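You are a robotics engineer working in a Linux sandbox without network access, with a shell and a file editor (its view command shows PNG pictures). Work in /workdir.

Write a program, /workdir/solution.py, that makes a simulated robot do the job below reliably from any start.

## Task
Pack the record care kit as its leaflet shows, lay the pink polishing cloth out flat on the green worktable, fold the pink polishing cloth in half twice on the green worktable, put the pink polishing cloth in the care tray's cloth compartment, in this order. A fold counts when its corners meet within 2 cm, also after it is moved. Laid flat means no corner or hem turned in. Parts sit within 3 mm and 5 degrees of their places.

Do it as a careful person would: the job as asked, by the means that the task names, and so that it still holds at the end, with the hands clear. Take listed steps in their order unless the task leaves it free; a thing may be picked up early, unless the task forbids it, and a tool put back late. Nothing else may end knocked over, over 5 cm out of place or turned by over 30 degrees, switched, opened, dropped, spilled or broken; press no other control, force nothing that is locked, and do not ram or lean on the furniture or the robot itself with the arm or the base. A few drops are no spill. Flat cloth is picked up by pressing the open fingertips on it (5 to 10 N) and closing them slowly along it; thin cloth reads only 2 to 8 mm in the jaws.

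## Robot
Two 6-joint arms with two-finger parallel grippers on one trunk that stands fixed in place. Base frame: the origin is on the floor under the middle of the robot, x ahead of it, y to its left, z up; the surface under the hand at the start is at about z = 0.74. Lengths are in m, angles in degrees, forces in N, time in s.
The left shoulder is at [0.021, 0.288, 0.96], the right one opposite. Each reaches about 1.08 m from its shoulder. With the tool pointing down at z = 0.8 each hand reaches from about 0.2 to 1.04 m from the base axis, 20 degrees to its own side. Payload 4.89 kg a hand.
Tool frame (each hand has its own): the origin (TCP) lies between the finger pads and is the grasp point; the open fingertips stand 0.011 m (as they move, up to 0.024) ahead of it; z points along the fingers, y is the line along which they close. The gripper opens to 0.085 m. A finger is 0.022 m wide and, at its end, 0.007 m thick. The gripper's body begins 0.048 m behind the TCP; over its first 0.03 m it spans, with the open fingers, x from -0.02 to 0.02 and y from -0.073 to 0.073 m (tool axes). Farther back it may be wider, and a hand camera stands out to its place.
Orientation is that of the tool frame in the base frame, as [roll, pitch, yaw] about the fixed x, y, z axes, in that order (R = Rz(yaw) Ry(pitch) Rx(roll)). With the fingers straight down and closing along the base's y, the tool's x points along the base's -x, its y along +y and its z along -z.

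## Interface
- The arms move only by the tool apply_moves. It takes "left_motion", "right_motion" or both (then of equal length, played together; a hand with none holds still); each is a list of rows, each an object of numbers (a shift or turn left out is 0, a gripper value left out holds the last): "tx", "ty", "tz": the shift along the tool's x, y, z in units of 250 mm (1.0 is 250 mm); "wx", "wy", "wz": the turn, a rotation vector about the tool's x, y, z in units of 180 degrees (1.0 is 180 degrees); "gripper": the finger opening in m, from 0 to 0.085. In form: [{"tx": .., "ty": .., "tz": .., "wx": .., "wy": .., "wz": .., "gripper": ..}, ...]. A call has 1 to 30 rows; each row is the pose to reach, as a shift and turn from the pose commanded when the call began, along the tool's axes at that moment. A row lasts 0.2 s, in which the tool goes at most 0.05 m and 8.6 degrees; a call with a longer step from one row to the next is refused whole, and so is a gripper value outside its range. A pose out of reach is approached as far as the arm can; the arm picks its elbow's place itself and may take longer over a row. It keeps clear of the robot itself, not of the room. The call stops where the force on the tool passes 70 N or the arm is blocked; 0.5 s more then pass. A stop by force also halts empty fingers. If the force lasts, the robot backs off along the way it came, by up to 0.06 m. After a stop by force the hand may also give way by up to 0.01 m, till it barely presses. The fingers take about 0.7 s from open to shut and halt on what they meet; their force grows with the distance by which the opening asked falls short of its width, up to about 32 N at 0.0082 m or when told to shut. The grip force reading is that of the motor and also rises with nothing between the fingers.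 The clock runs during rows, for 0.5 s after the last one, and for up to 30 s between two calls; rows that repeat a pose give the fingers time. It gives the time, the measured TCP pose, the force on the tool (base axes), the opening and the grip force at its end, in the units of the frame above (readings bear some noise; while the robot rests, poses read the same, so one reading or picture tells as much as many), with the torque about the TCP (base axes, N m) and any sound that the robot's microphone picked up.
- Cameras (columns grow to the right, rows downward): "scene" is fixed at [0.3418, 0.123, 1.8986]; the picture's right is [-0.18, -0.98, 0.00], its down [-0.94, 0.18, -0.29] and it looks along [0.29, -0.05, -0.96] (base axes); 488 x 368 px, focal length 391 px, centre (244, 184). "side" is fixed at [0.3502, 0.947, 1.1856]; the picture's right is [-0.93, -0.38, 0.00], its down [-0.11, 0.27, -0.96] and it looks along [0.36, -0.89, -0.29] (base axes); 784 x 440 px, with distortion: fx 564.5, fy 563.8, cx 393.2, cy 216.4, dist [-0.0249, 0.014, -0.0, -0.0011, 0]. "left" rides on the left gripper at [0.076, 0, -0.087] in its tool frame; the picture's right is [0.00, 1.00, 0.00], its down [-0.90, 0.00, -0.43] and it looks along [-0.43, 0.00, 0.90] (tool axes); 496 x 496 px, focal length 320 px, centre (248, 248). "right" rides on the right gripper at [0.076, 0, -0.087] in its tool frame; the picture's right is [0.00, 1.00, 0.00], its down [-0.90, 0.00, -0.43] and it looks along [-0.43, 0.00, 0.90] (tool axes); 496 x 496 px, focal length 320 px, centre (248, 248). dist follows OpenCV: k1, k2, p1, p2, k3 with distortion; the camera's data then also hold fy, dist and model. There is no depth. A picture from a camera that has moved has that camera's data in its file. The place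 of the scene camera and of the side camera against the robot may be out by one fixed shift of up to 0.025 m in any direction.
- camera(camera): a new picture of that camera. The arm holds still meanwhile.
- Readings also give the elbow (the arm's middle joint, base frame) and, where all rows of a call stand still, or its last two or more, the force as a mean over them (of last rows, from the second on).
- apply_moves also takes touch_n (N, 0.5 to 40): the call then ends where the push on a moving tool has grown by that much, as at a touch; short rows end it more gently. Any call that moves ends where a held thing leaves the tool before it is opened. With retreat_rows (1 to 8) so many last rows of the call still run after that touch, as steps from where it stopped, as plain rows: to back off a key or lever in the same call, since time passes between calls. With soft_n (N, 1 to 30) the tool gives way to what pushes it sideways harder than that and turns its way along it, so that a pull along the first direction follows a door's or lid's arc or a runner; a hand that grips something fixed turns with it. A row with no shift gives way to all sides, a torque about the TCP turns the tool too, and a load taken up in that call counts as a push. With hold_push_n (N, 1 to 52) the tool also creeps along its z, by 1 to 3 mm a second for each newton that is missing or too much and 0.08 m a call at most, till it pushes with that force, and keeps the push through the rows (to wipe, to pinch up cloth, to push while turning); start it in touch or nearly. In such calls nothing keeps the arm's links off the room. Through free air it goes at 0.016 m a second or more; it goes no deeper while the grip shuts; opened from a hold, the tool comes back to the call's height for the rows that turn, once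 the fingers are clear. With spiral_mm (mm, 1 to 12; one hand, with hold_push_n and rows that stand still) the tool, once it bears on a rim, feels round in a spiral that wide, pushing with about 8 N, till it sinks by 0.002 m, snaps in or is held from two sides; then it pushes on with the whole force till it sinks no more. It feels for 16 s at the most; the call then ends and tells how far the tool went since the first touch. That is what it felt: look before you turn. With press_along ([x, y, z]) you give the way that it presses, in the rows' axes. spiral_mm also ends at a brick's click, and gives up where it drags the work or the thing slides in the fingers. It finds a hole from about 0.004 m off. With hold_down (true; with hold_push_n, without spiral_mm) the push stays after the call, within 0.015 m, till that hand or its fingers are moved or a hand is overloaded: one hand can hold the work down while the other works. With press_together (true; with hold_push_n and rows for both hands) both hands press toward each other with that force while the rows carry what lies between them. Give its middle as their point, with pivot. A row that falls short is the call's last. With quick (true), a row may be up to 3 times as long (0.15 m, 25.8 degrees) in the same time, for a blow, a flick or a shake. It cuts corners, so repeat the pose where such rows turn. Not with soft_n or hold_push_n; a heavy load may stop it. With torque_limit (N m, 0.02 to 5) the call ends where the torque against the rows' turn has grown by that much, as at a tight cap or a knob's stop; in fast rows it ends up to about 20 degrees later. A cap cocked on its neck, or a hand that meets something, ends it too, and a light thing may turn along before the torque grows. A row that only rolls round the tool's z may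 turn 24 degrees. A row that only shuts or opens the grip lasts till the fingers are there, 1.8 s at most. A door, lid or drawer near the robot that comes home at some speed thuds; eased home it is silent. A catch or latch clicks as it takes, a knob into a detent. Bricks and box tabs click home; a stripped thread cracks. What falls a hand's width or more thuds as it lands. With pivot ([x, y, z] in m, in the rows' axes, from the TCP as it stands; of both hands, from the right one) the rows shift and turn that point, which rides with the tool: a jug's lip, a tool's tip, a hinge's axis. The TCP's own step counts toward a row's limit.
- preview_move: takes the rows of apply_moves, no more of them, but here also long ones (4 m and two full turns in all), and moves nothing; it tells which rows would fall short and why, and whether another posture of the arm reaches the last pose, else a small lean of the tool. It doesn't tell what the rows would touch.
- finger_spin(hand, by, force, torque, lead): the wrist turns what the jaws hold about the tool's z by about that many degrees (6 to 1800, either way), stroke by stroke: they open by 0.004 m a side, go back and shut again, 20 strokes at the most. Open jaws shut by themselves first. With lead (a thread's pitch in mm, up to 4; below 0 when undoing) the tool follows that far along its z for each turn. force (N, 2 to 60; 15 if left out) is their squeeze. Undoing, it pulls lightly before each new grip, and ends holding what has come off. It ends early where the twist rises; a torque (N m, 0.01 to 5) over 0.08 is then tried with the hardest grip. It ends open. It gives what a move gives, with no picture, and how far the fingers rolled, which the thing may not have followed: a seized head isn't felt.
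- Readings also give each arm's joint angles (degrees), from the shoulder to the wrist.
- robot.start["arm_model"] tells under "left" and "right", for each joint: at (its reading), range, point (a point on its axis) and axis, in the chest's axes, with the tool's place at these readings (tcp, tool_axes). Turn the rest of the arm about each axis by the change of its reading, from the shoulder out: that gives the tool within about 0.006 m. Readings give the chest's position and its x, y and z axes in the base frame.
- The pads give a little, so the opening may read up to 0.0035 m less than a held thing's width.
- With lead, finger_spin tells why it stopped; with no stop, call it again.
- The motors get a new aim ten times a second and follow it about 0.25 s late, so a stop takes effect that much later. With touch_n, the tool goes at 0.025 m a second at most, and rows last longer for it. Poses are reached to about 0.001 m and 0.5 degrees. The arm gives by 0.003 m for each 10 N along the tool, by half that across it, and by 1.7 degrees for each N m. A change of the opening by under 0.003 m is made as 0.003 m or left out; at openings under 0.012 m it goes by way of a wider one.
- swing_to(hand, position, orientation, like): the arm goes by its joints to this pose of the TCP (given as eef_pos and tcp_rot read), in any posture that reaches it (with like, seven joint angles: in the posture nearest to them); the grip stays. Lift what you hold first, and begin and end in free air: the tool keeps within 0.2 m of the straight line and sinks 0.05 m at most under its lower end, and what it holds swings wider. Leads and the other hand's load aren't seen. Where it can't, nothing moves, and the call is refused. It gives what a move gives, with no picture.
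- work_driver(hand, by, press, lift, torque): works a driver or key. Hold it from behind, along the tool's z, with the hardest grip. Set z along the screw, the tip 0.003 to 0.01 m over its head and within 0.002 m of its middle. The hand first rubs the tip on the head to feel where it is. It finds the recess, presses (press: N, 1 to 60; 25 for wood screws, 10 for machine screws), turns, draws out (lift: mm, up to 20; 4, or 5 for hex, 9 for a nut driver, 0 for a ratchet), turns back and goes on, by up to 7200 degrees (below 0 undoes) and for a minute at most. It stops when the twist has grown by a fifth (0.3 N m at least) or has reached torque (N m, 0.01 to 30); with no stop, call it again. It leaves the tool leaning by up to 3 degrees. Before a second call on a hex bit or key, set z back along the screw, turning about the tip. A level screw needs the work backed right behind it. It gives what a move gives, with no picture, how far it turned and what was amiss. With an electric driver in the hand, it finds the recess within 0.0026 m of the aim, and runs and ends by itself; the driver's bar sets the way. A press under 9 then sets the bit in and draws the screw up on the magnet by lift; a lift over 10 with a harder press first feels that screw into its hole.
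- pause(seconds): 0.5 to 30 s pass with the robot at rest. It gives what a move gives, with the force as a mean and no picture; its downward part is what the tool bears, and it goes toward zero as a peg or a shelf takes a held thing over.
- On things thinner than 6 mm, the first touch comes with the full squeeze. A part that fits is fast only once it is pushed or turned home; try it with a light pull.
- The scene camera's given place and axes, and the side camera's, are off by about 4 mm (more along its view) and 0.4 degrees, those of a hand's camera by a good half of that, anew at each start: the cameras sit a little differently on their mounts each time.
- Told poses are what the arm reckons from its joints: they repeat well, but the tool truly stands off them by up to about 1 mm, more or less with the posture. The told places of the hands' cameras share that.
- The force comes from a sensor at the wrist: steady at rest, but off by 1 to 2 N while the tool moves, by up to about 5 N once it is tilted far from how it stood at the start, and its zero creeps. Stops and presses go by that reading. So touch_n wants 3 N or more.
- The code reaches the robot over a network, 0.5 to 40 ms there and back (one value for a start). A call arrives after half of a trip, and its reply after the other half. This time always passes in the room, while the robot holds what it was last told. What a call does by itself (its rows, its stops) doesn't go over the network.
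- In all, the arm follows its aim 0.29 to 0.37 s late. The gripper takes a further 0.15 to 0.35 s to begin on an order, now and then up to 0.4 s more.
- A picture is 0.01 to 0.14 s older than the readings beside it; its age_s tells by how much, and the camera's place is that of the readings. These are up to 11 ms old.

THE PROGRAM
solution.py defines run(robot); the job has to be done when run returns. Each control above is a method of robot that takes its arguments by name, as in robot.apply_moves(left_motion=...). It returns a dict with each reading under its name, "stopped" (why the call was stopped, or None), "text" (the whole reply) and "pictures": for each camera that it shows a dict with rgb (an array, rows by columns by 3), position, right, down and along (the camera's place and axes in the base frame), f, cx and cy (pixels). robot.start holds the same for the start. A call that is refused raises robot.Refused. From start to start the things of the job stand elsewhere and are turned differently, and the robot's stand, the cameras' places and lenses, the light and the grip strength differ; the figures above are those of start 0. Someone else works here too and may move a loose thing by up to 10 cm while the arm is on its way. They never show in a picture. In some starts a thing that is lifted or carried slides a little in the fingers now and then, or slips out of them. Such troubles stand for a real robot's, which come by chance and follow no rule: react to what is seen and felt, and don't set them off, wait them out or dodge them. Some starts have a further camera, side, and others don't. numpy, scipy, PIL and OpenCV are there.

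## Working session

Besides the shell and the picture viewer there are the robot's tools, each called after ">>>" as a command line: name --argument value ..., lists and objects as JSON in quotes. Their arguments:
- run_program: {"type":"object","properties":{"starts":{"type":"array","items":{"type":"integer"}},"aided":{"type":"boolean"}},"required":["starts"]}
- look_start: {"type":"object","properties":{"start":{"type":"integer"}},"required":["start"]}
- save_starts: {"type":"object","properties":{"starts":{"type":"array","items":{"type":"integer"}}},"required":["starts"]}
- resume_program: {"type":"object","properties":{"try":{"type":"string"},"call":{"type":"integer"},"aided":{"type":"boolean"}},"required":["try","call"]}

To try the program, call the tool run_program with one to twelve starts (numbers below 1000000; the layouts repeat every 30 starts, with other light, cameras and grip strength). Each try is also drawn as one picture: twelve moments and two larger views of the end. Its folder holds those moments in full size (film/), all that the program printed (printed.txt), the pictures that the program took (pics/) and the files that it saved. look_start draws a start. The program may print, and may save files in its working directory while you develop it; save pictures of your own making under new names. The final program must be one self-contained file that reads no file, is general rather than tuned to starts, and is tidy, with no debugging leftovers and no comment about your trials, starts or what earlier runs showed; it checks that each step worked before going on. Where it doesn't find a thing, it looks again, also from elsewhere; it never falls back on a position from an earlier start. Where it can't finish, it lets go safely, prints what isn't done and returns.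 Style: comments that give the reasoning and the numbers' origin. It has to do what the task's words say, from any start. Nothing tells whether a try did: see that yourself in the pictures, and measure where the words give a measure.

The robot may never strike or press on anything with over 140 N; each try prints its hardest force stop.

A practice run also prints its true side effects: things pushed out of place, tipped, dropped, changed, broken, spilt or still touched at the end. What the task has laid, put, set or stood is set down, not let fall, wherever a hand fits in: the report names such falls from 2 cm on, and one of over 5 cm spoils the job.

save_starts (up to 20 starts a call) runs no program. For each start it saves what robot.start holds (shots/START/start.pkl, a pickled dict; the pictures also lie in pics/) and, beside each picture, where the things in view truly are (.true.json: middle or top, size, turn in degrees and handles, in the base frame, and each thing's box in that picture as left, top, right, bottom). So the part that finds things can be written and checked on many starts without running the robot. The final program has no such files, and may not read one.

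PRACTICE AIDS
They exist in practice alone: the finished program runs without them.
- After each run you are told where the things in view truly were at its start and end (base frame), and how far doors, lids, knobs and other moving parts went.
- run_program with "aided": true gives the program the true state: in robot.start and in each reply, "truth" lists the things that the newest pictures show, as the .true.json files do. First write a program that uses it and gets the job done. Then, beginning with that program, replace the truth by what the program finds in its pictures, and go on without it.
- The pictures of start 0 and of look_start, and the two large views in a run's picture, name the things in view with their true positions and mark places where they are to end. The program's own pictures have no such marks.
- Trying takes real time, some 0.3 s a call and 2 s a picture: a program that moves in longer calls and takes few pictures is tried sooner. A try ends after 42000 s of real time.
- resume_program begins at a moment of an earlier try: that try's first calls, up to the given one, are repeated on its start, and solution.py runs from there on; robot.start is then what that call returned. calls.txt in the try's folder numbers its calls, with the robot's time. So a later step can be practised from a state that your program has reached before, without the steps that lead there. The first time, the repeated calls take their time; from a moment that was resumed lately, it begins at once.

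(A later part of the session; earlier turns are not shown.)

View /workdir/pics/m_scene0.png

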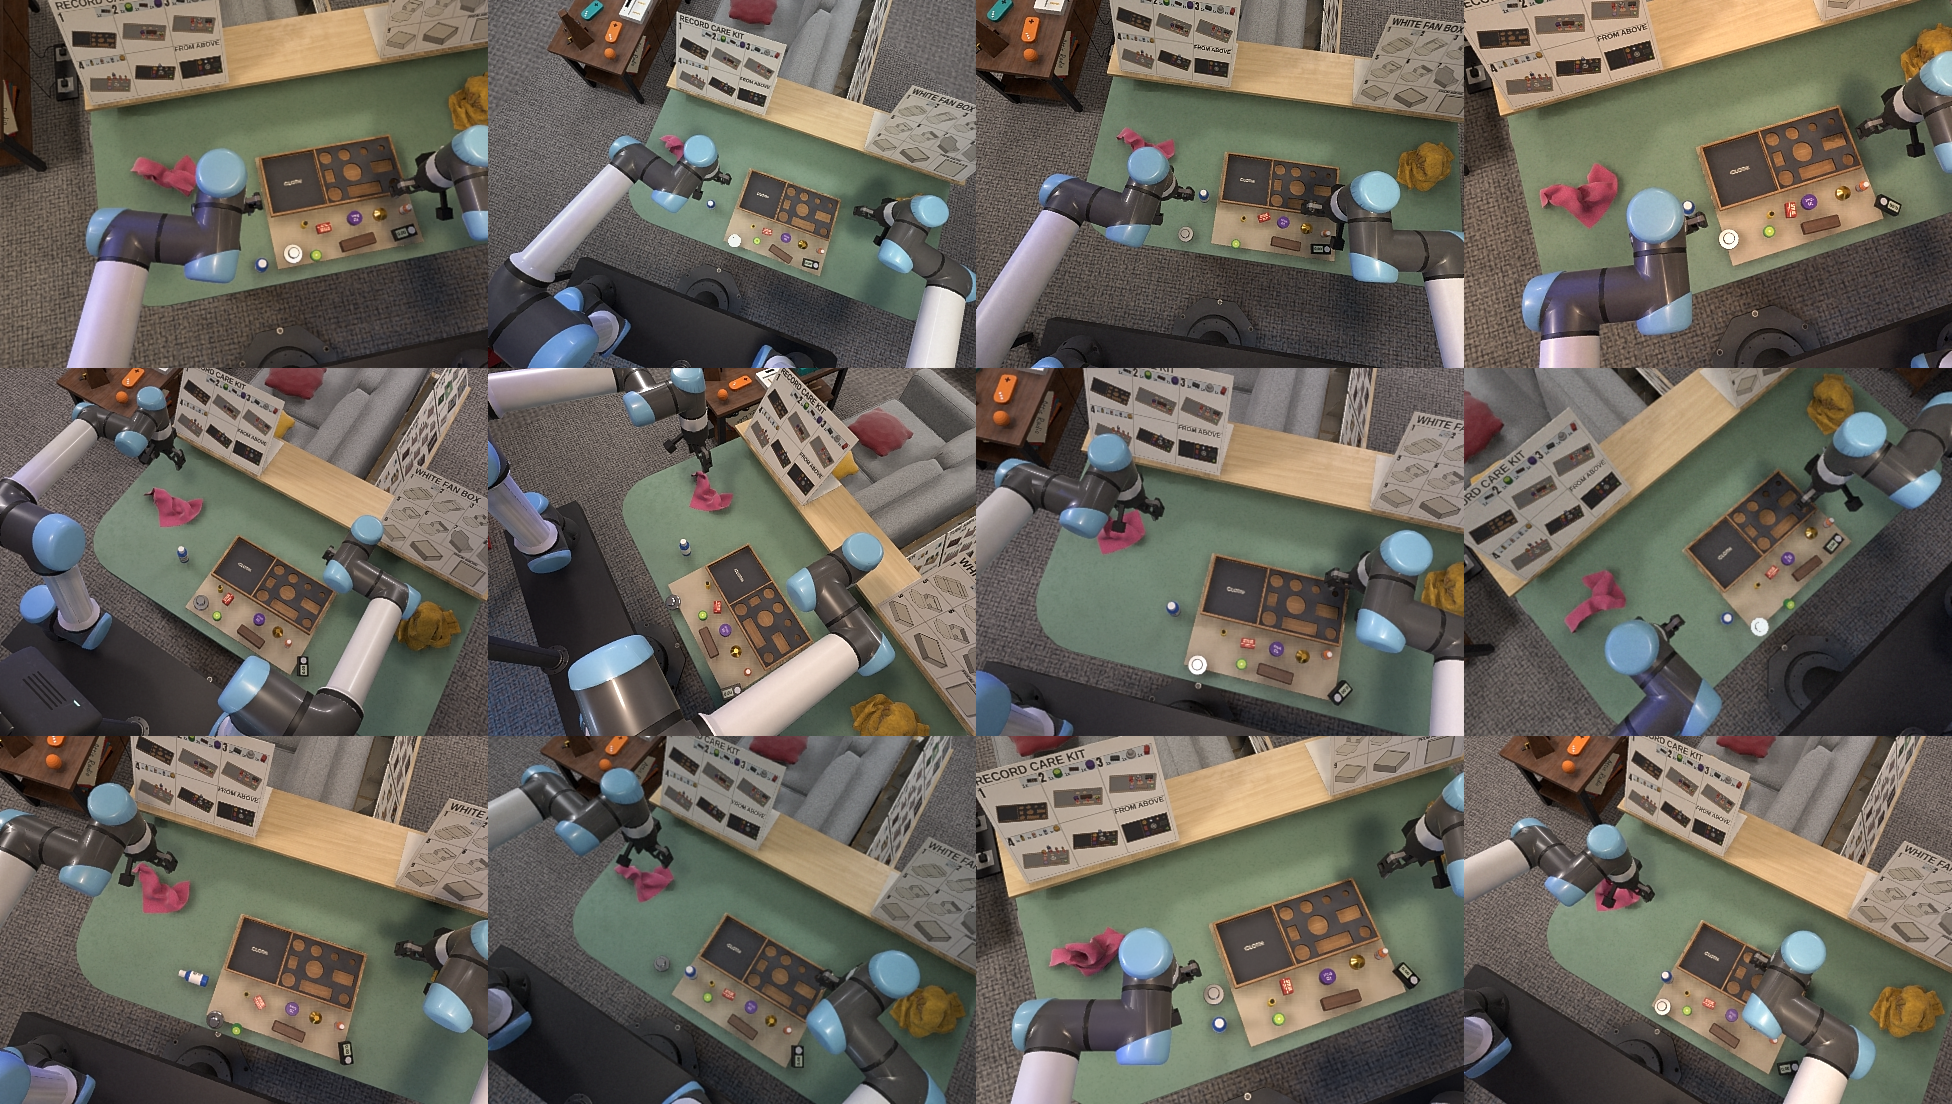

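View /workdir/pics/leaf0.png

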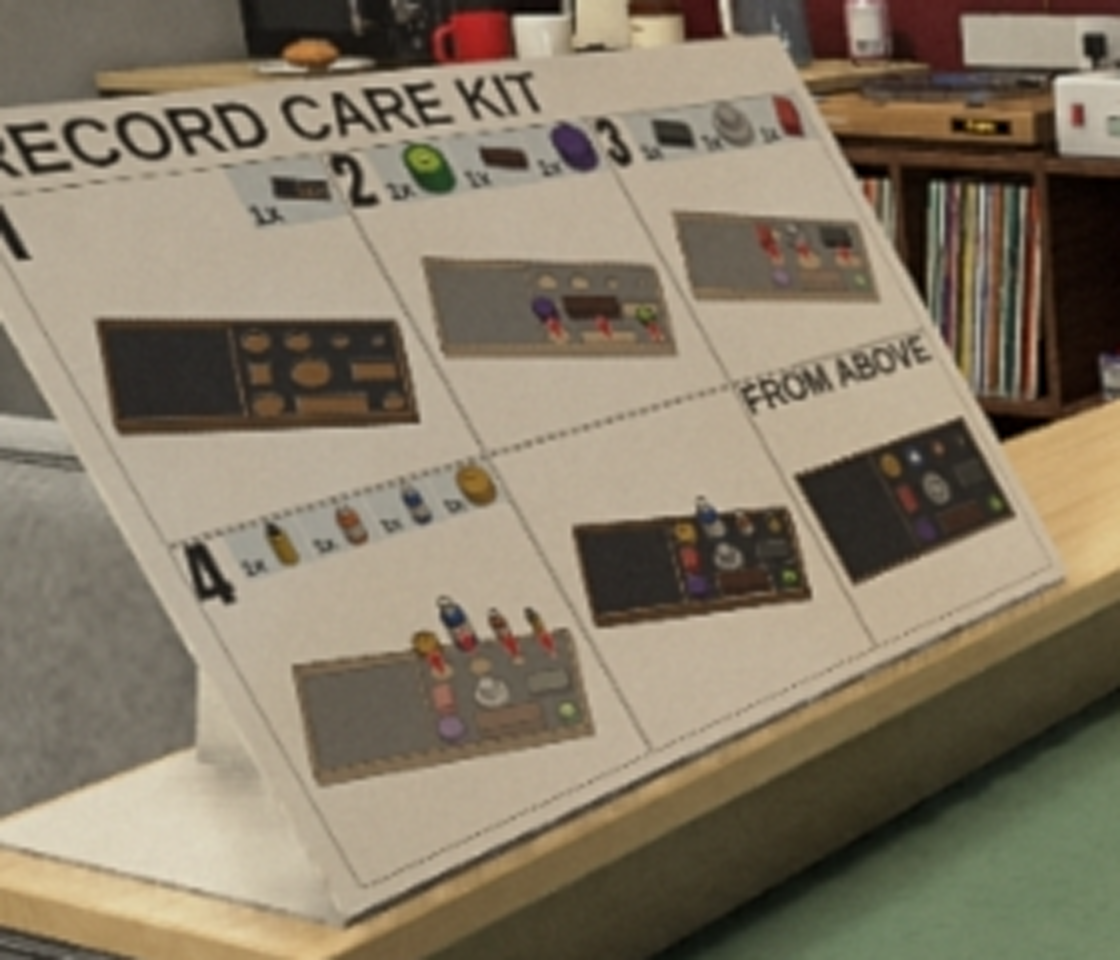

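View /workdir/pics/sc0.png

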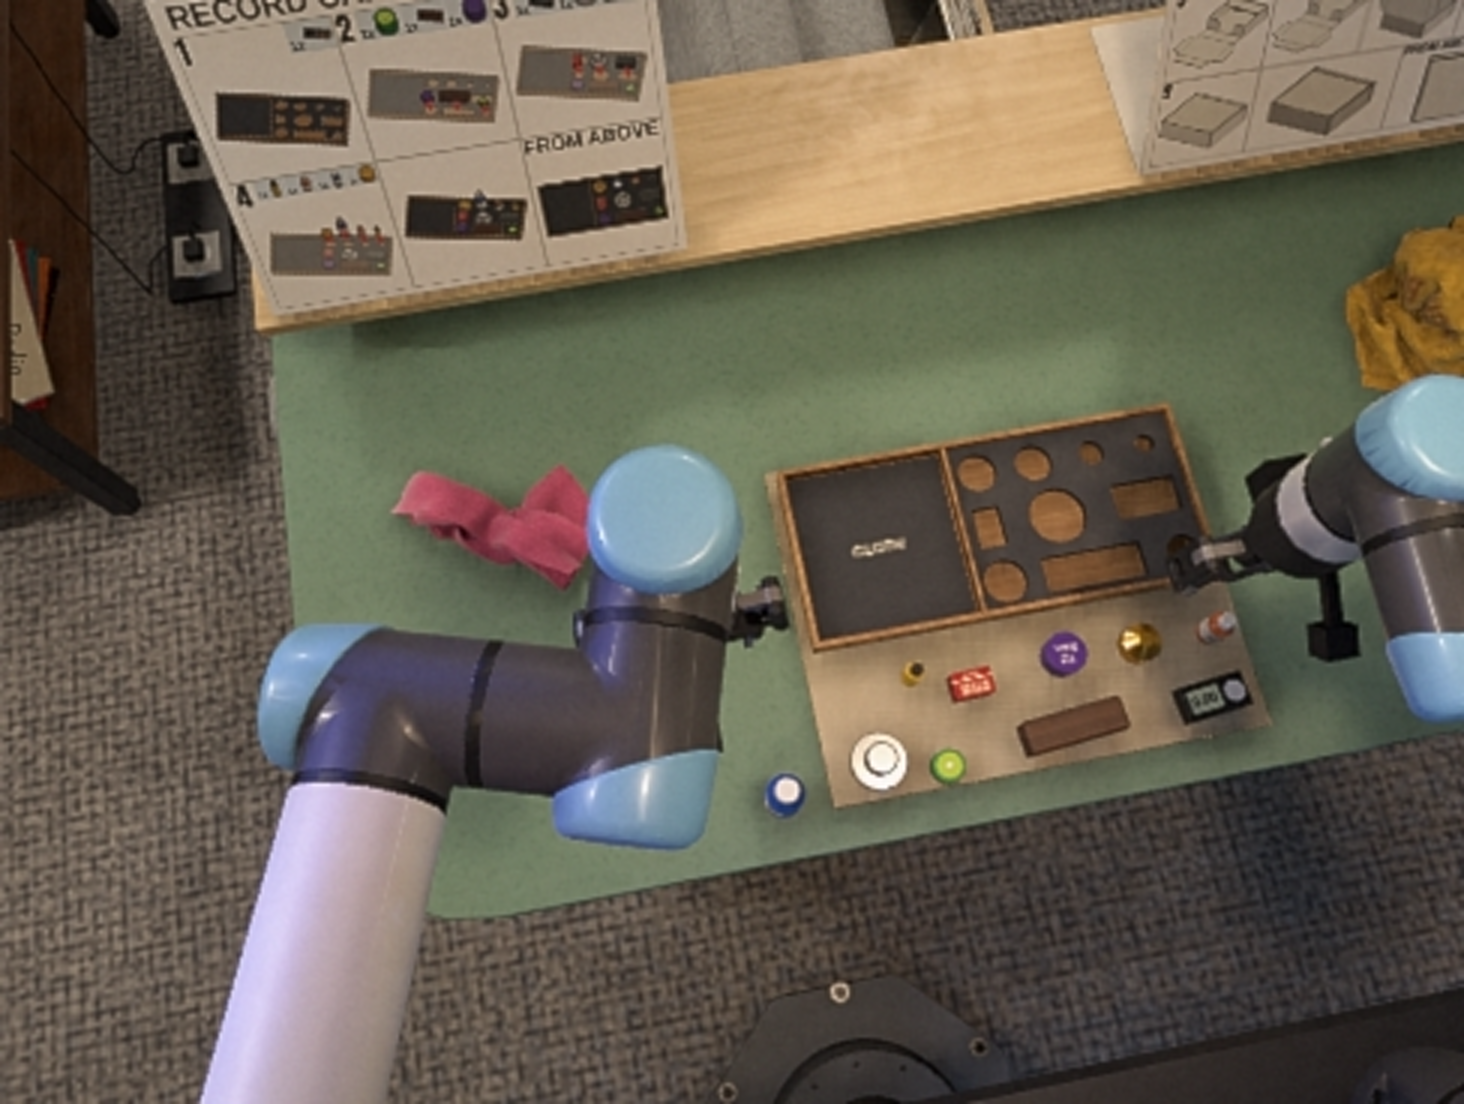

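```bash
cd /workdir; cat > t1.py <<'E'
import json,pickle,glob
import numpy as np
def truth(s):
    th={}
    for f in glob.glob(f'shots/{s}/pics/*.true.json'):
        for t in json.load(open(f))['things']: th[t['name']]=t
    return th
if __name__=='__main__':
  names=set()
  for s in range(30):
    th=truth(s); names|=set(th)
    tr=th['record care tray']; c=np.array(tr['centre'])
    d=pickle.load(open(f'shots/{s}/start.pkl','rb'))
    print('---',s,'tray',tr['centre'],tr['yaw'],'table',th['green worktable']['top'],th['green worktable']['yaw'],'board',th['beige work board']['centre'],'L',d['left_eef_pos'],d['left_tcp_rot'],'R',d['right_eef_pos'],d['right_tcp_rot'])
    cl=th['pink polishing cloth']; print('    cloth',cl['centre'],cl['lies_open'],cl['top_z'])
    for n,t in th.items():
        if t.get('tilt',0): print('    ',n,t['centre'],t['size'],t['yaw'],'tilt',t['tilt'],t['foot_top_z'])
  print(names)
E
python3 t1.py
```

```text
--- 0 tray [0.677, -0.2, 0.761] -90.0 table [0.72, -0.18, 0.74] -90.0 board [0.605, -0.2, 0.744] L [0.5436, 0.1357, 1.0688] [-179.9, 0.0, 180.0] R [0.5373, -0.316, 0.9907] [180.0, 0.1, -179.9]
    cloth [0.774, 0.306, 0.758] 0.26 0.793
--- 1 tray [0.677, -0.2, 0.761] -90.0 table [0.72, -0.18, 0.74] -90.0 board [0.605, -0.2, 0.744] L [0.6187, 0.1264, 1.0583] [180.0, 0.0, 180.0] R [0.6777, -0.4337, 1.0178] [-180.0, 0.0, -180.0]
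    cloth [0.75, 0.341, 0.758] 0.32 0.796
--- 2 tray [0.727, -0.15, 0.761] -90.0 table [0.77, -0.13, 0.74] -90.0 board [0.655, -0.15, 0.744] L [0.5779, 0.1972, 1.0256] [-180.0, 0.0, -180.0] R [0.5776, -0.2263, 1.0673] [-180.0, 0.0, 180.0]
    cloth [0.798, 0.383, 0.759] 0.3 0.801
--- 3 tray [0.677, -0.15, 0.761] -90.0 table [0.72, -0.13, 0.74] -90.0 board [0.605, -0.15, 0.744] L [0.5272, 0.1896, 1.0696] [-179.8, 0.0, -179.9] R [0.6222, -0.3319, 0.9945] [180.0, 0.0, 180.0]
    cloth [0.74, 0.424, 0.757] 0.32 0.801
     black stylus scale [0.461, -0.389, 0.757] [0.066, 0.036, 0.022] 47.0 tilt 10 [0.74, 0.774]
--- 4 tray [0.577, -0.1, 0.761] -90.0 table [0.62, -0.08, 0.74] -90.0 board [0.505, -0.1, 0.744] L [0.6619, 0.3863, 1.047] [180.0, 0.0, -179.9] R [0.6351, -0.2969, 1.0221] [-180.0, 0.1, -179.9]
    cloth [0.644, 0.416, 0.759] 0.36 0.804
     black stylus scale [0.377, -0.341, 0.756] [0.066, 0.036, 0.022] 30.0 tilt 10 [0.74, 0.773]
--- 5 tray [0.577, -0.15, 0.761] -90.0 table [0.62, -0.13, 0.74] -90.0 board [0.505, -0.15, 0.744] L [0.5941, 0.2692, 1.0748] [180.0, -0.1, 180.0] R [0.6987, -0.2677, 1.0174] [180.0, 0.0, -180.0]
    cloth [0.65, 0.363, 0.757] 0.32 0.802
     silver record weight [0.316, -0.002, 0.765] [0.056, 0.056, 0.038] 1.0 tilt 14 [0.74, 0.791]
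--- 6 tray [0.527, -0.2, 0.761] -90.0 table [0.57, -0.18, 0.74] -90.0 board [0.455, -0.2, 0.744] L [0.6123, 0.208, 1.007] [180.0, 0.0, 180.0] R [0.528, -0.3419, 1.0448] [180.0, 0.0, 180.0]
    cloth [0.646, 0.368, 0.757] 0.33 0.796
     black stylus scale [0.307, -0.431, 0.758] [0.066, 0.036, 0.022] 145.0 tilt 12 [0.74, 0.776]
--- 7 tray [0.677, -0.1, 0.761] -90.0 table [0.72, -0.08, 0.74] -90.0 board [0.605, -0.1, 0.744] L [0.5841, 0.3237, 1.0825] [-179.9, -0.1, -180.0] R [0.5998, -0.1902, 1.0582] [-180.0, 0.0, 180.0]
    cloth [0.834, 0.44, 0.758] 0.28 0.79
     green bubble level [0.421, -0.02, 0.757] [0.032, 0.032, 0.022] 103.0 tilt 27 [0.738, 0.775]Traceback (most recent call last):
  File "/workdir/t1.py", line 14, in <module>
    print('---',s,'tray',tr['centre'],tr['yaw'],'table',th['green worktable']['top'],th['green worktable']['yaw'],'board',th['beige work board']['centre'],'L',d['left_eef_pos'],d['left_tcp_rot'],'R',d['right_eef_pos'],d['right_tcp_rot'])
                                                                                                                          ~~^^^^^^^^^^^^^^^^^^^^
KeyError: 'beige work board'
```

View /workdir/pics/m_scene1.png

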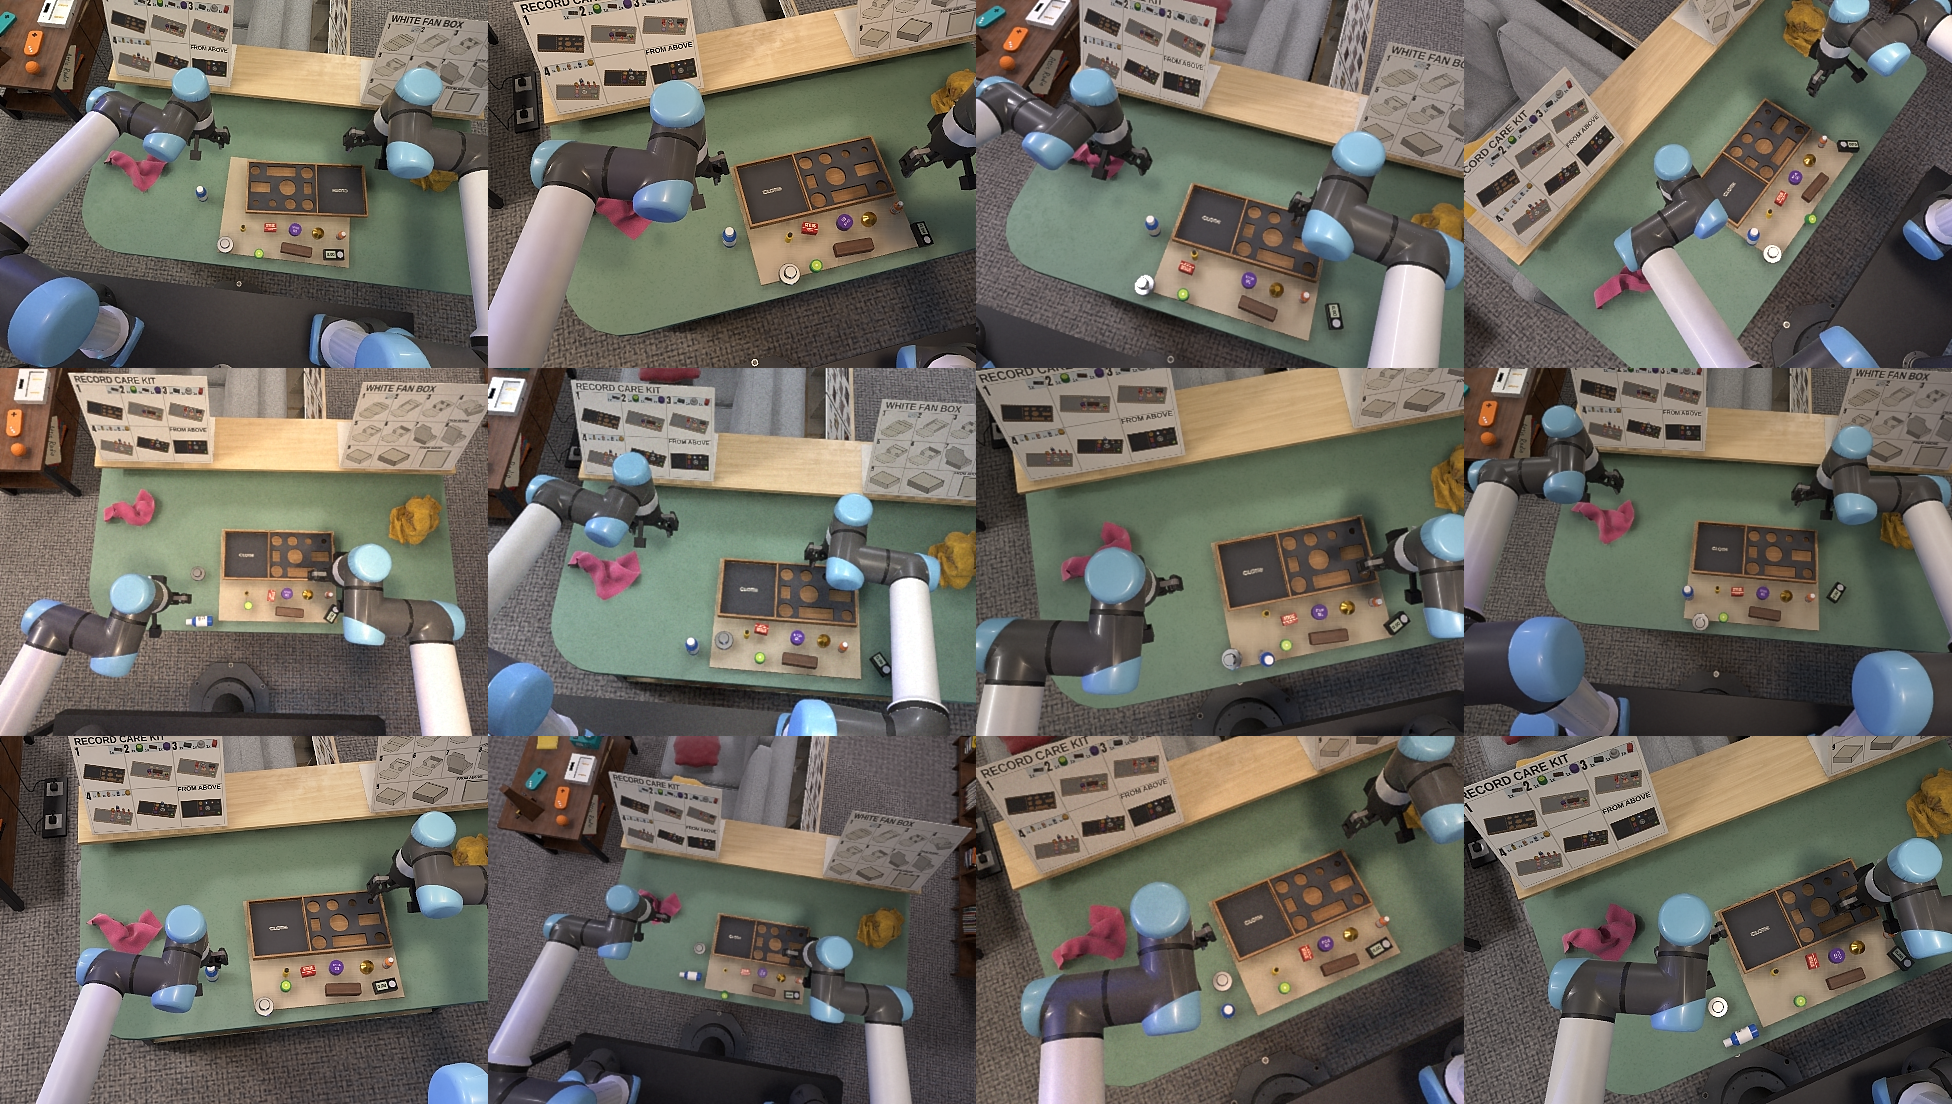

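>>> look_start --start 8

```text
time: 0.0
left_eef_pos: [0.6543, 0.2425, 1.0906]
left_tcp_rot: [180.0, 0.1, -179.9]
left_ft_force: [0.0, 0.0, 0.0]
left_torque: [0.0, 0.0, 0.0]
left_finger_gap: 0.0851
left_grip_force: 0.1
left_joint angles: [4.2, 15.7, 0.0, 79.6, 95.4, 90.0, 4.3]
left_elbow: [0.174, 0.4051, 1.369]
right_eef_pos: [0.631, -0.4467, 1.0772]
right_tcp_rot: [-180.0, 0.0, 180.0]
right_ft_force: [0.0, 0.0, 0.0]
right_torque: [0.0, 0.0, 0.0]
right_finger_gap: 0.0851
right_grip_force: 0.1
right_joint angles: [-16.3, 9.2, 0.0, 89.6, 98.9, 90.0, -16.3]
right_elbow: [0.127, -0.4319, 1.3799]
chest position: [0.0, -0.0001, 0.9599]
chest axes: [[1.0, 0.0004, 0.0], [-0.0004, 1.0, 0.0], [0.0, 0.0, 1.0]]
pictures: runs/003_start8/pics/000_scene.png, runs/003_start8/pics/000_right.png, runs/003_start8/pics/000_left.png, runs/003_start8/pics/000_side.png
```

```bash
cd /workdir; sed -i "s/th\['beige work board'\]\['centre'\]/(th.get('beige work board',{}).get('centre'),th.get('beige work board',{}).get('yaw'))/; s/,'L',d\['left_eef_pos'\].*$/)/" t1.py; python3 t1.py
```

```text
--- 0 tray [0.677, -0.2, 0.761] -90.0 table [0.72, -0.18, 0.74] -90.0 board ([0.605, -0.2, 0.744], -90.0)
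    cloth [0.774, 0.306, 0.758] 0.26 0.793
--- 1 tray [0.677, -0.2, 0.761] -90.0 table [0.72, -0.18, 0.74] -90.0 board ([0.605, -0.2, 0.744], -90.0)
    cloth [0.75, 0.341, 0.758] 0.32 0.796
--- 2 tray [0.727, -0.15, 0.761] -90.0 table [0.77, -0.13, 0.74] -90.0 board ([0.655, -0.15, 0.744], -90.0)
    cloth [0.798, 0.383, 0.759] 0.3 0.801
--- 3 tray [0.677, -0.15, 0.761] -90.0 table [0.72, -0.13, 0.74] -90.0 board ([0.605, -0.15, 0.744], -90.0)
    cloth [0.74, 0.424, 0.757] 0.32 0.801
     black stylus scale [0.461, -0.389, 0.757] [0.066, 0.036, 0.022] 47.0 tilt 10 [0.74, 0.774]
--- 4 tray [0.577, -0.1, 0.761] -90.0 table [0.62, -0.08, 0.74] -90.0 board ([0.505, -0.1, 0.744], -90.0)
    cloth [0.644, 0.416, 0.759] 0.36 0.804
     black stylus scale [0.377, -0.341, 0.756] [0.066, 0.036, 0.022] 30.0 tilt 10 [0.74, 0.773]
--- 5 tray [0.577, -0.15, 0.761] -90.0 table [0.62, -0.13, 0.74] -90.0 board ([0.505, -0.15, 0.744], -90.0)
    cloth [0.65, 0.363, 0.757] 0.32 0.802
     silver record weight [0.316, -0.002, 0.765] [0.056, 0.056, 0.038] 1.0 tilt 14 [0.74, 0.791]
--- 6 tray [0.527, -0.2, 0.761] -90.0 table [0.57, -0.18, 0.74] -90.0 board ([0.455, -0.2, 0.744], -90.0)
    cloth [0.646, 0.368, 0.757] 0.33 0.796
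     black stylus scale [0.307, -0.431, 0.758] [0.066, 0.036, 0.022] 145.0 tilt 12 [0.74, 0.776]
--- 7 tray [0.677, -0.1, 0.761] -90.0 table [0.72, -0.08, 0.74] -90.0 board ([0.605, -0.1, 0.744], -90.0)
    cloth [0.834, 0.44, 0.758] 0.28 0.79
     green bubble level [0.421, -0.02, 0.757] [0.032, 0.032, 0.022] 103.0 tilt 27 [0.738, 0.775]
--- 8 tray [0.577, -0.2, 0.761] -90.0 table [0.62, -0.18, 0.74] -90.0 board (None, None)
    cloth [0.675, 0.321, 0.756] 0.33 0.797
     blue cleaner bottle [0.428, 0.098, 0.758] [0.036, 0.036, 0.095] -180.0 tilt 90 [0.737, 0.778]
     silver record weight [0.322, -0.013, 0.766] [0.056, 0.056, 0.038] 14.0 tilt 17 [0.738, 0.795]
     black stylus scale [0.359, -0.427, 0.758] [0.066, 0.036, 0.022] -156.0 tilt 15 [0.74, 0.777]
     green bubble level [0.32, -0.086, 0.756] [0.032, 0.032, 0.022] -101.0 tilt 24 [0.739, 0.774]
--- 9 tray [0.577, -0.25, 0.761] -90.0 table [0.62, -0.23, 0.74] -90.0 board ([0.505, -0.25, 0.744], -90.0)
    cloth [0.631, 0.319, 0.759] 0.31 0.802
     black stylus scale [0.38, -0.484, 0.757] [0.066, 0.036, 0.022] 29.0 tilt 12 [0.74, 0.774]
--- 10 tray [0.627, -0.25, 0.761] -90.0 table [0.67, -0.23, 0.74] -90.0 board ([0.555, -0.25, 0.744], -90.0)
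    cloth [0.752, 0.314, 0.759] 0.25 0.796
     black stylus scale [0.419, -0.485, 0.757] [0.066, 0.036, 0.022] -157.0 tilt 12 [0.74, 0.774]
--- 11 tray [0.577, -0.25, 0.761] -90.0 table [0.62, -0.23, 0.74] -90.0 board ([0.505, -0.25, 0.744], -90.0)
    cloth [0.63, 0.334, 0.758] 0.35 0.798
--- 12 tray [0.534, -0.21, 0.761] 95.0 table [0.57, -0.13, 0.74] -90.0 board ([0.455, -0.15, 0.744], -90.0)
    cloth [0.549, 0.414, 0.759] 0.3 0.804
--- 13 tray [0.627, -0.25, 0.761] -90.0 table [0.67, -0.23, 0.74] -90.0 board ([0.555, -0.25, 0.744], -90.0)
    cloth [0.679, 0.285, 0.757] 0.33 0.799
     black stylus scale [0.408, -0.485, 0.756] [0.066, 0.036, 0.022] 180.0 tilt 17 [0.74, 0.772]
--- 14 tray [0.577, -0.2, 0.761] -90.0 table [0.62, -0.18, 0.74] -90.0 board ([0.505, -0.2, 0.744], -90.0)
    cloth [0.677, 0.337, 0.759] 0.28 0.802
     silver record weight [0.339, 0.038, 0.765] [0.056, 0.056, 0.038] -123.0 tilt 12 [0.738, 0.791]
--- 15 tray [0.627, -0.239, 0.761] -89.0 table [0.67, -0.23, 0.74] -90.0 board ([0.555, -0.239, 0.744], -89.0)
    cloth [0.701, 0.292, 0.759] 0.3 0.797
     black stylus scale [0.41, -0.469, 0.758] [0.066, 0.036, 0.022] 39.0 tilt 13 [0.74, 0.777]
     green bubble level [0.371, -0.189, 0.757] [0.032, 0.032, 0.022] -117.0 tilt 26 [0.737, 0.776]
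--- 16 tray [0.727, -0.2, 0.761] -90.0 table [0.77, -0.18, 0.74] -90.0 board ([0.655, -0.2, 0.744], -90.0)
    cloth [0.897, 0.384, 0.759] 0.28 0.801
     blue cleaner bottle [0.475, 0.09, 0.758] [0.036, 0.036, 0.095] 4.0 tilt 90 [0.737, 0.779]
--- 17 tray [0.527, -0.25, 0.761] -90.0 table [0.57, -0.23, 0.74] -90.0 board ([0.455, -0.25, 0.744], -90.0)
    cloth [0.562, 0.341, 0.757] 0.33 0.803
--- 18 tray [0.577, -0.2, 0.761] -90.0 table [0.62, -0.18, 0.74] -90.0 board ([0.505, -0.2, 0.744], -90.0)
    cloth [0.684, 0.341, 0.757] 0.34 0.801
     silver record weight [0.357, 0.027, 0.767] [0.056, 0.056, 0.038] 42.0 tilt 18 [0.736, 0.797]
     black stylus scale [0.365, -0.433, 0.758] [0.066, 0.036, 0.022] -65.0 tilt 11 [0.74, 0.775]
--- 19 tray [0.627, -0.094, 0.761] -91.0 table [0.67, -0.08, 0.74] -90.0 board ([0.555, -0.094, 0.744], -91.0)
    cloth [0.718, 0.453, 0.757] 0.32 0.793
     silver record weight [0.371, 0.072, 0.766] [0.056, 0.056, 0.038] -146.0 tilt 16 [0.737, 0.795]
--- 20 tray [0.725, -0.209, 0.761] -91.0 table [0.77, -0.18, 0.74] -90.0 board ([0.653, -0.208, 0.744], -91.0)
    cloth [0.768, 0.384, 0.759] 0.31 0.804
--- 21 tray [0.677, -0.15, 0.761] -90.0 table [0.72, -0.13, 0.74] -90.0 board ([0.605, -0.15, 0.744], -90.0)
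    cloth [0.772, 0.362, 0.758] 0.31 0.804
     blue cleaner bottle [0.475, 0.14, 0.758] [0.036, 0.036, 0.095] -178.0 tilt 90 [0.736, 0.78]
     green bubble level [0.418, -0.024, 0.756] [0.032, 0.032, 0.022] -60.0 tilt 22 [0.738, 0.775]
--- 22 tray [0.627, -0.2, 0.761] -90.0 table [0.67, -0.18, 0.74] -90.0 board ([0.555, -0.2, 0.744], -90.0)
    cloth [0.752, 0.372, 0.757] 0.32 0.801
--- 23 tray [0.577, -0.3, 0.761] -90.0 table [0.62, -0.28, 0.74] -90.0 board ([0.505, -0.3, 0.744], -90.0)
    cloth [0.735, 0.251, 0.76] 0.3 0.807
     blue cleaner bottle [0.332, -0.013, 0.758] [0.036, 0.036, 0.095] -179.0 tilt 90 [0.734, 0.782]
--- 24 tray [0.627, -0.25, 0.761] -90.0 table [0.67, -0.23, 0.74] -90.0 board ([0.555, -0.25, 0.744], -90.0)
    cloth [0.692, 0.345, 0.759] 0.28 0.806
     black stylus scale [0.445, -0.481, 0.758] [0.066, 0.036, 0.022] -64.0 tilt 11 [0.74, 0.776]
     green bubble level [0.369, -0.156, 0.756] [0.032, 0.032, 0.022] 53.0 tilt 23 [0.737, 0.775]
--- 25 tray [0.627, -0.2, 0.761] -90.0 table [0.67, -0.18, 0.74] -90.0 board ([0.555, -0.2, 0.744], -90.0)
    cloth [0.691, 0.396, 0.758] 0.32 0.805
--- 26 tray [0.577, -0.25, 0.761] -90.0 table [0.62, -0.23, 0.74] -90.0 board ([0.505, -0.25, 0.744], -90.0)
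    cloth [0.634, 0.338, 0.756] 0.33 0.792
     blue cleaner bottle [0.481, 0.044, 0.758] [0.036, 0.036, 0.095] -3.0 tilt 90 [0.735, 0.781]
     green bubble level [0.319, -0.107, 0.756] [0.032, 0.032, 0.022] -114.0 tilt 23 [0.738, 0.775]
--- 27 tray [0.627, -0.2, 0.761] -90.0 table [0.67, -0.18, 0.74] -90.0 board ([0.555, -0.2, 0.744], -90.0)
    cloth [0.692, 0.347, 0.76] 0.32 0.802
     black stylus scale [0.415, -0.442, 0.756] [0.066, 0.036, 0.022] -147.0 tilt 10 [0.74, 0.773]
     green bubble level [0.373, -0.13, 0.757] [0.032, 0.032, 0.022] -163.0 tilt 32 [0.738, 0.777]
--- 28 tray [0.62, -0.322, 0.761] 88.0 table [0.67, -0.13, 0.74] -90.0 board ([0.556, -0.146, 0.744], -91.0)
    cloth [0.744, 0.413, 0.757] 0.35 0.795
--- 29 tray [0.577, -0.3, 0.761] -90.0 table [0.62, -0.28, 0.74] -90.0 board ([0.505, -0.3, 0.744], -90.0)
    cloth [0.683, 0.296, 0.759] 0.32 0.804
     green bubble level [0.321, -0.199, 0.757] [0.032, 0.032, 0.022] 116.0 tilt 25 [0.738, 0.776]
{'walnut record brush', 'beige work board', 'silver record weight', 'blue cleaner bottle', 'yellow kids t-shirt', 'orange cleaner bottle', 'black stylus scale', "care tray's cloth compartment", 'record care tray', 'yellow stylus brush', 'pink polishing cloth', 'red stylus box', 'green worktable', 'box leaflet', 'purple stylus gel pot', 'brass spindle adapter', 'green bubble level', 'care kit leaflet'}
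```

View /workdir/runs/003_start8/pics/000_side.png

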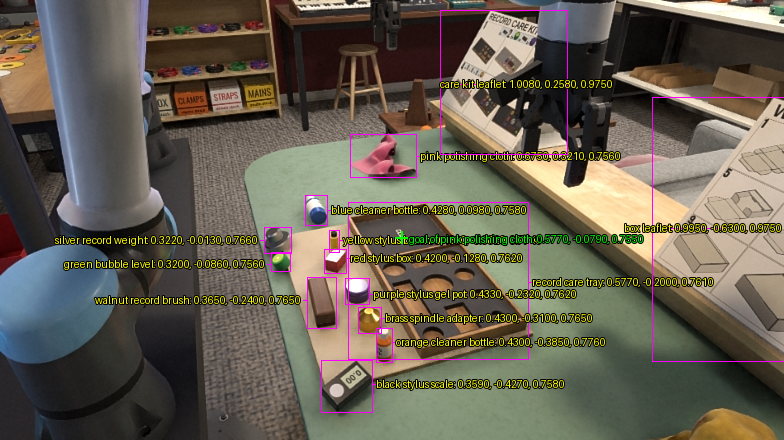

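```bash
cd /workdir; python3 -c "
import cv2
i=cv2.imread('pics/m_scene2.png'); cv2.imwrite('pics/m_scene2.png',i[:736])"
```

```text
(no output)
```

View /workdir/pics/m_scene2.png

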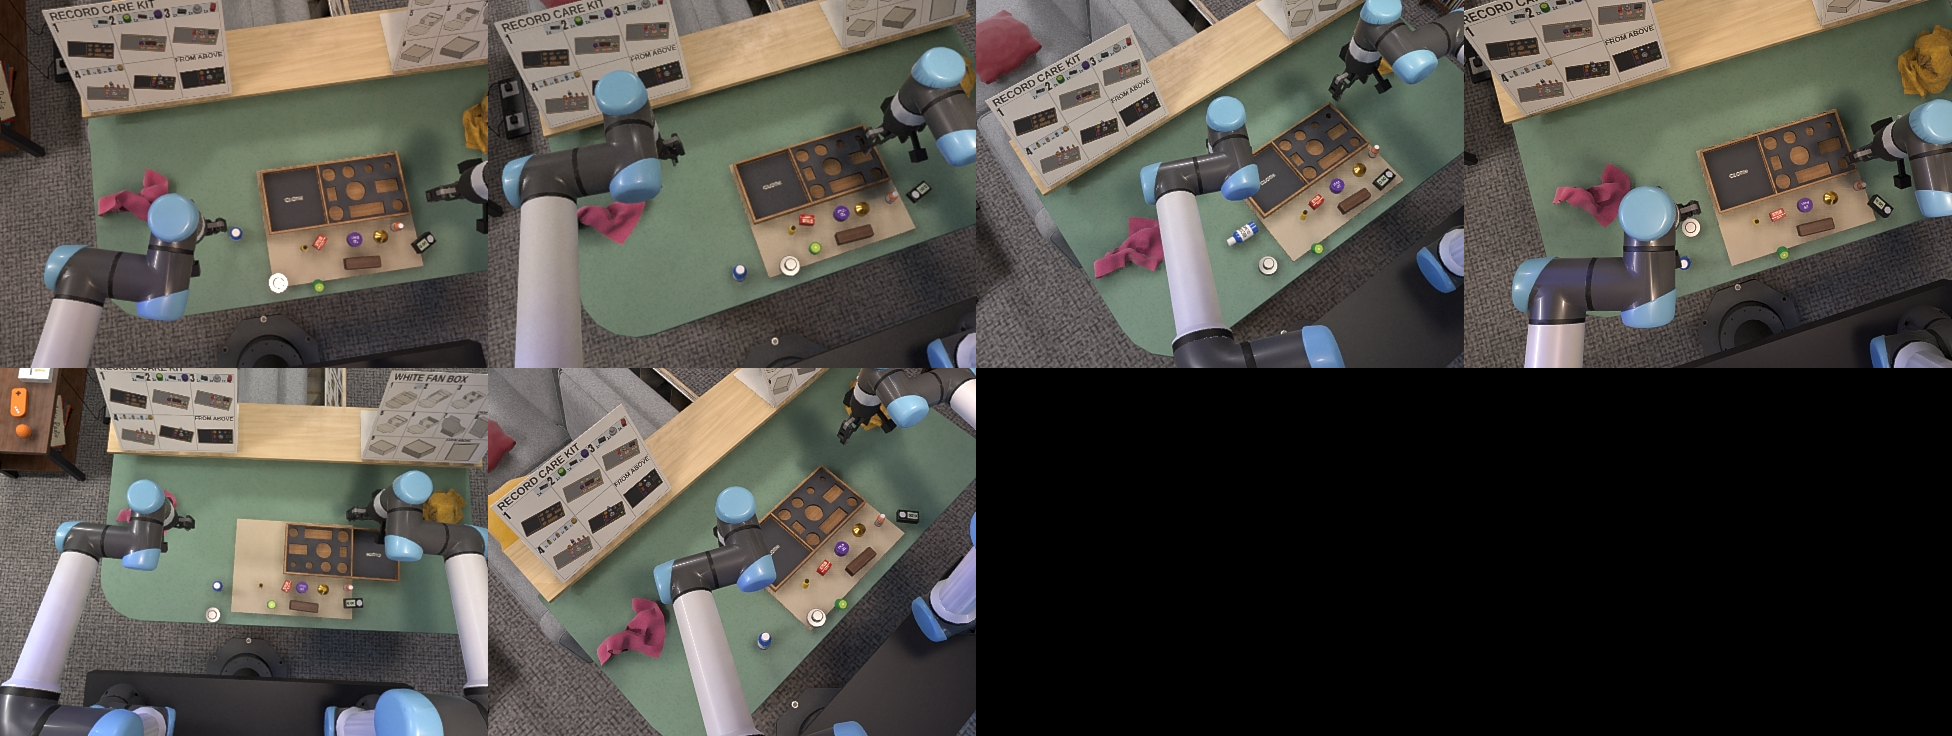

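```bash
mkdir -p /workdir/dev; cd /workdir; cat > dev/base0.py <<'E'
import time, pickle
import numpy as np, cv2
from scipy.spatial.transform import Rotation as Rot

def rpy(a): return Rot.from_euler('xyz', a, degrees=True).as_matrix()
def Rz(d): return Rot.from_euler('z', d, degrees=True).as_matrix()
def Ry(d): return Rot.from_euler('y', d, degrees=True).as_matrix()
def Rx(d): return Rot.from_euler('x', d, degrees=True).as_matrix()
DOWN = np.diag([-1., 1., -1.])
class Bot:
    def __init__(s, robot):
        s.r = robot; s.last = robot.start
    def pose(s, h):
        return np.array(s.last[h+'_eef_pos']), rpy(s.last[h+'_tcp_rot'])
    def path(s, h, p, R, step=0.045, turn=8.0):
        p0, R0 = s.pose(h)
        p = p0 if p is None else np.array(p, float); R = R0 if R is None else R
        rv = Rot.from_matrix(R0.T @ R).as_rotvec()
        n = max(1, int(np.ceil(max(np.linalg.norm(p-p0)/step, np.degrees(np.linalg.norm(rv))/turn))))
        return p0, R0, p, rv, n
    def go(s, step=0.045, grip=None, **kw):
        hands = {h: kw.pop(h) for h in ('left','right') if h in kw}
        while True:
            P = {h: s.path(h, *hands[h], step=step) for h in hands}
            n = max(v[4] for v in P.values()); args = {}
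            for h,(p0,R0,p,rv,_) in P.items():
                rows=[]
                for i in range(1, min(n,30)+1):
                    t = R0.T @ (p-p0) * i/n / .25; w = rv*i/n/np.pi
                    row = dict(tx=t[0],ty=t[1],tz=t[2],wx=w[0],wy=w[1],wz=w[2])
                    if grip is not None: row['gripper']=grip
                    rows.append({k:float(v) for k,v in row.items()})
                args[h+'_motion']=rows
            t0=time.time()
            s.last = s.r.apply_moves(**args, **kw)
            print('go', n, 'rows; real %.1f'%(time.time()-t0), 't', s.last['time'], s.last['stopped'], {h:(s.last[h+'_eef_pos'], s.last[h+'_tcp_rot'],s.last[h+'_ft_force'],s.last[h+'_finger_gap']) for h in hands}, list(s.last.get('pictures',{})))
            if n<=30 or s.last['stopped']: return s.last
    def pic(s, cam, name=None):
        t0=time.time()
        r = s.r.camera(camera=cam)
        print('pic', cam, 'real %.1f'%(time.time()-t0), r.get('time'))
        if name: pickle.dump(r, open(name+'.pkl','wb'))
        return r['pictures'][cam]
E
cat > dev/e1.py <<'E'
def run(robot):
    b = Bot(robot)
    T = {t['name']:t for t in robot.start['truth']}
    c = np.array(T['record care tray']['centre'])
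    b.go(left=([c[0]+0.2,0.35,1.05], Ry(-35)@DOWN), right=([c[0],c[1]-0.08,0.93], Ry(25)@DOWN))
    print(b.last['text'])
    b.pic('left','leaf1'); b.pic('right','tray1')
    b.go(left=([c[0]+0.26,0.2,0.99], Ry(-35)@DOWN), right=([c[0]-0.03,c[1]-0.08,0.88], DOWN))
    b.pic('left','leaf2'); b.pic('right','tray2')
    b.go(left=([c[0]+0.26,0.32,1.03], Ry(-35)@DOWN), right=([c[0]-0.16,c[1]-0.12,0.88], DOWN))
    b.pic('left','leaf3'); b.pic('right','parts1')
    b.go(left=([c[0],0.32,1.03], DOWN), right=([c[0]-0.16,c[1]+0.1,0.88], DOWN))
    b.pic('left','cloth'); b.pic('right','parts2')
    b.pic('scene'); b.pic('side')
E
cat dev/base0.py dev/e1.py > solution.py
```

```text
(no output)
```

>>> run_program --starts '[0]' --aided true

```text
start 0: the program ran to its end; ended at 9 s after 14 calls; force stops 0; side effects: none; picture: runs/004_start0/film.png
truly, at the start (base frame, m): record care tray middle [0.677, -0.2, 0.761], turned -90.0 degrees; blue cleaner bottle middle [0.448, 0.067, 0.788], turned -36.0 degrees; orange cleaner bottle middle [0.53, -0.385, 0.776], turned -93.0 degrees; yellow stylus brush middle [0.54, -0.08, 0.774], turned -18.0 degrees; silver record weight middle [0.465, -0.03, 0.768], turned -87.0 degrees; black stylus scale middle [0.465, -0.365, 0.76], turned -84.0 degrees; walnut record brush middle [0.462, -0.221, 0.765], turned -85.0 degrees; green bubble level middle [0.448, -0.094, 0.76], turned -167.0 degrees; brass spindle adapter middle [0.53, -0.31, 0.765], turned -88.0 degrees; red stylus box middle [0.521, -0.135, 0.762], turned 92.0 degrees; purple stylus gel pot middle [0.533, -0.232, 0.762], turned -95.0 degrees; pink polishing cloth middle [0.774, 0.306, 0.758], its own corners [[0.811, 0.411, 0.741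], [0.788, 0.335, 0.741], [0.833, 0.23, 0.741], [0.701, 0.235, 0.772]], 26% lying open; green worktable top [0.72, -0.18, 0.74], turned -90.0 degrees; care tray's cloth compartment top [0.677, -0.079, 0.755], turned -90.0 degrees; beige work board middle [0.605, -0.2, 0.744], turned -90.0 degrees
truly, at the end (base frame, m): record care tray middle [0.677, -0.2, 0.761], turned -90.0 degrees; blue cleaner bottle middle [0.448, 0.067, 0.788], turned -36.0 degrees; orange cleaner bottle middle [0.53, -0.385, 0.776], turned -93.0 degrees; yellow stylus brush middle [0.54, -0.08, 0.774], turned -18.0 degrees; silver record weight middle [0.465, -0.03, 0.768], turned -87.0 degrees; black stylus scale middle [0.465, -0.365, 0.76], turned -84.0 degrees; walnut record brush middle [0.462, -0.221, 0.765], turned -85.0 degrees; green bubble level middle [0.448, -0.094, 0.76], turned -167.0 degrees; brass spindle adapter middle [0.53, -0.31, 0.765], turned -88.0 degrees; red stylus box middle [0.521, -0.135, 0.762], turned 92.0 degrees; purple stylus gel pot middle [0.533, -0.232, 0.762], turned -95.0 degrees; pink polishing cloth middle [0.774, 0.306, 0.758], its own corners [[0.811, 0.411, 0.741], [0.788, 0.335, 0.741], [0.833, 0.23, 0.741], [0.701, 0.235, 0.772]], 26% lying open; green worktable top [0.72, -0.18, 0.74], turned -90.0 degrees; care tray's cloth compartment top [0.677, -0.079, 0.755], turned -90.0 degrees; beige work board middle [0.605, -0.2, 0.744], turned -90.0 degrees; care kit leaflet middle [1.095, 0.27, 0.975], turned -90.0 degrees
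go 9 rows; real 8.0 t 2.7 None {'left': ([0.8769, 0.3502, 1.0497], [179.7, 34.8, 179.7], [0.6, 0.6, 0.4], 0.0853), 'right': ([0.6765, -0.2805, 0.9294], [179.8, -24.9, -179.8], [-1.7, 0.2, 0.4], 0.0853)} []
time: 2.7
left_eef_pos: [0.8769, 0.3502, 1.0497]
left_tcp_rot: [179.7, 34.8, 179.7]
left_ft_force: [0.6, 0.6, 0.4]
left_torque: [-0.15, 0.09, -0.04]
left_finger_gap: 0.0853
left_grip_force: 0.0
left_joint angles: [-5.4, 30.9, 0.0, 79.0, 144.6, 87.0, -4.7]
left_elbow: [0.2781, 0.4339, 1.3251]
right_eef_pos: [0.6765, -0.2805, 0.9294]
right_tcp_rot: [179.8, -24.9, -179.8]
right_ft_force: [-1.7, 0.2, 0.4]
right_torque: [-0.04, -0.24, -0.01]
right_finger_gap: 0.0853
right_grip_force: 0.1
right_joint angles: [0.4, 36.5, 0.0, 69.9, 81.5, 89.7, 0.2]
right_elbow: [0.3132, -0.411, 1.3022]
left joints allow a turn about the tool's z of: [170.0, -180.0]
right joints allow a turn about the tool's z of: [170.0, -170.0]
chest position: [0.0001, -0.0001, 0.9599]
chest axes: [[1.0, 0.0001, 0.0], [-0.0001, 1.0, 0.0], [0.0, 0.0, 1.0]]
pic left real 1.2 None
pic right real 1.0 None
go 4 rows; real 4.3 t 4.4 None {'left': ([0.9377, 0.1987, 0.9911], [-179.7, 35.2, -179.8], [1.2, 0.5, 0.4], 0.0853), 'right': ([0.6472, -0.2798, 0.8808], [-179.8, -0.3, 180.0], [0.0, -0.5, 0.3], 0.0853)} []
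pic left real 1.0 None
pic right real 1.4 None
go 4 rows; real 4.1 t 6.0 None {'left': ([0.9366, 0.3208, 1.0294], [-179.9, 35.0, -179.9], [1.4, 0.6, 0.0], 0.0853), 'right': ([0.517, -0.3193, 0.8797], [-179.9, 0.4, -179.9], [0.2, 0.2, 0.8], 0.0853)} []
pic left real 1.4 None
pic right real 0.9 None
go 6 rows; real 9.4 t 8.9 None {'left': ([0.6769, 0.3202, 1.0306], [179.9, 0.0, -179.8], [0.7, 0.3, 0.1], 0.0853), 'right': ([0.5182, -0.1002, 0.88], [179.9, -0.2, 180.0], [-0.4, 0.2, 0.6], 0.0853)} []
pic left real 1.0 None
pic right real 1.1 None
pic scene real 0.8 None
pic side real 1.4 None
```

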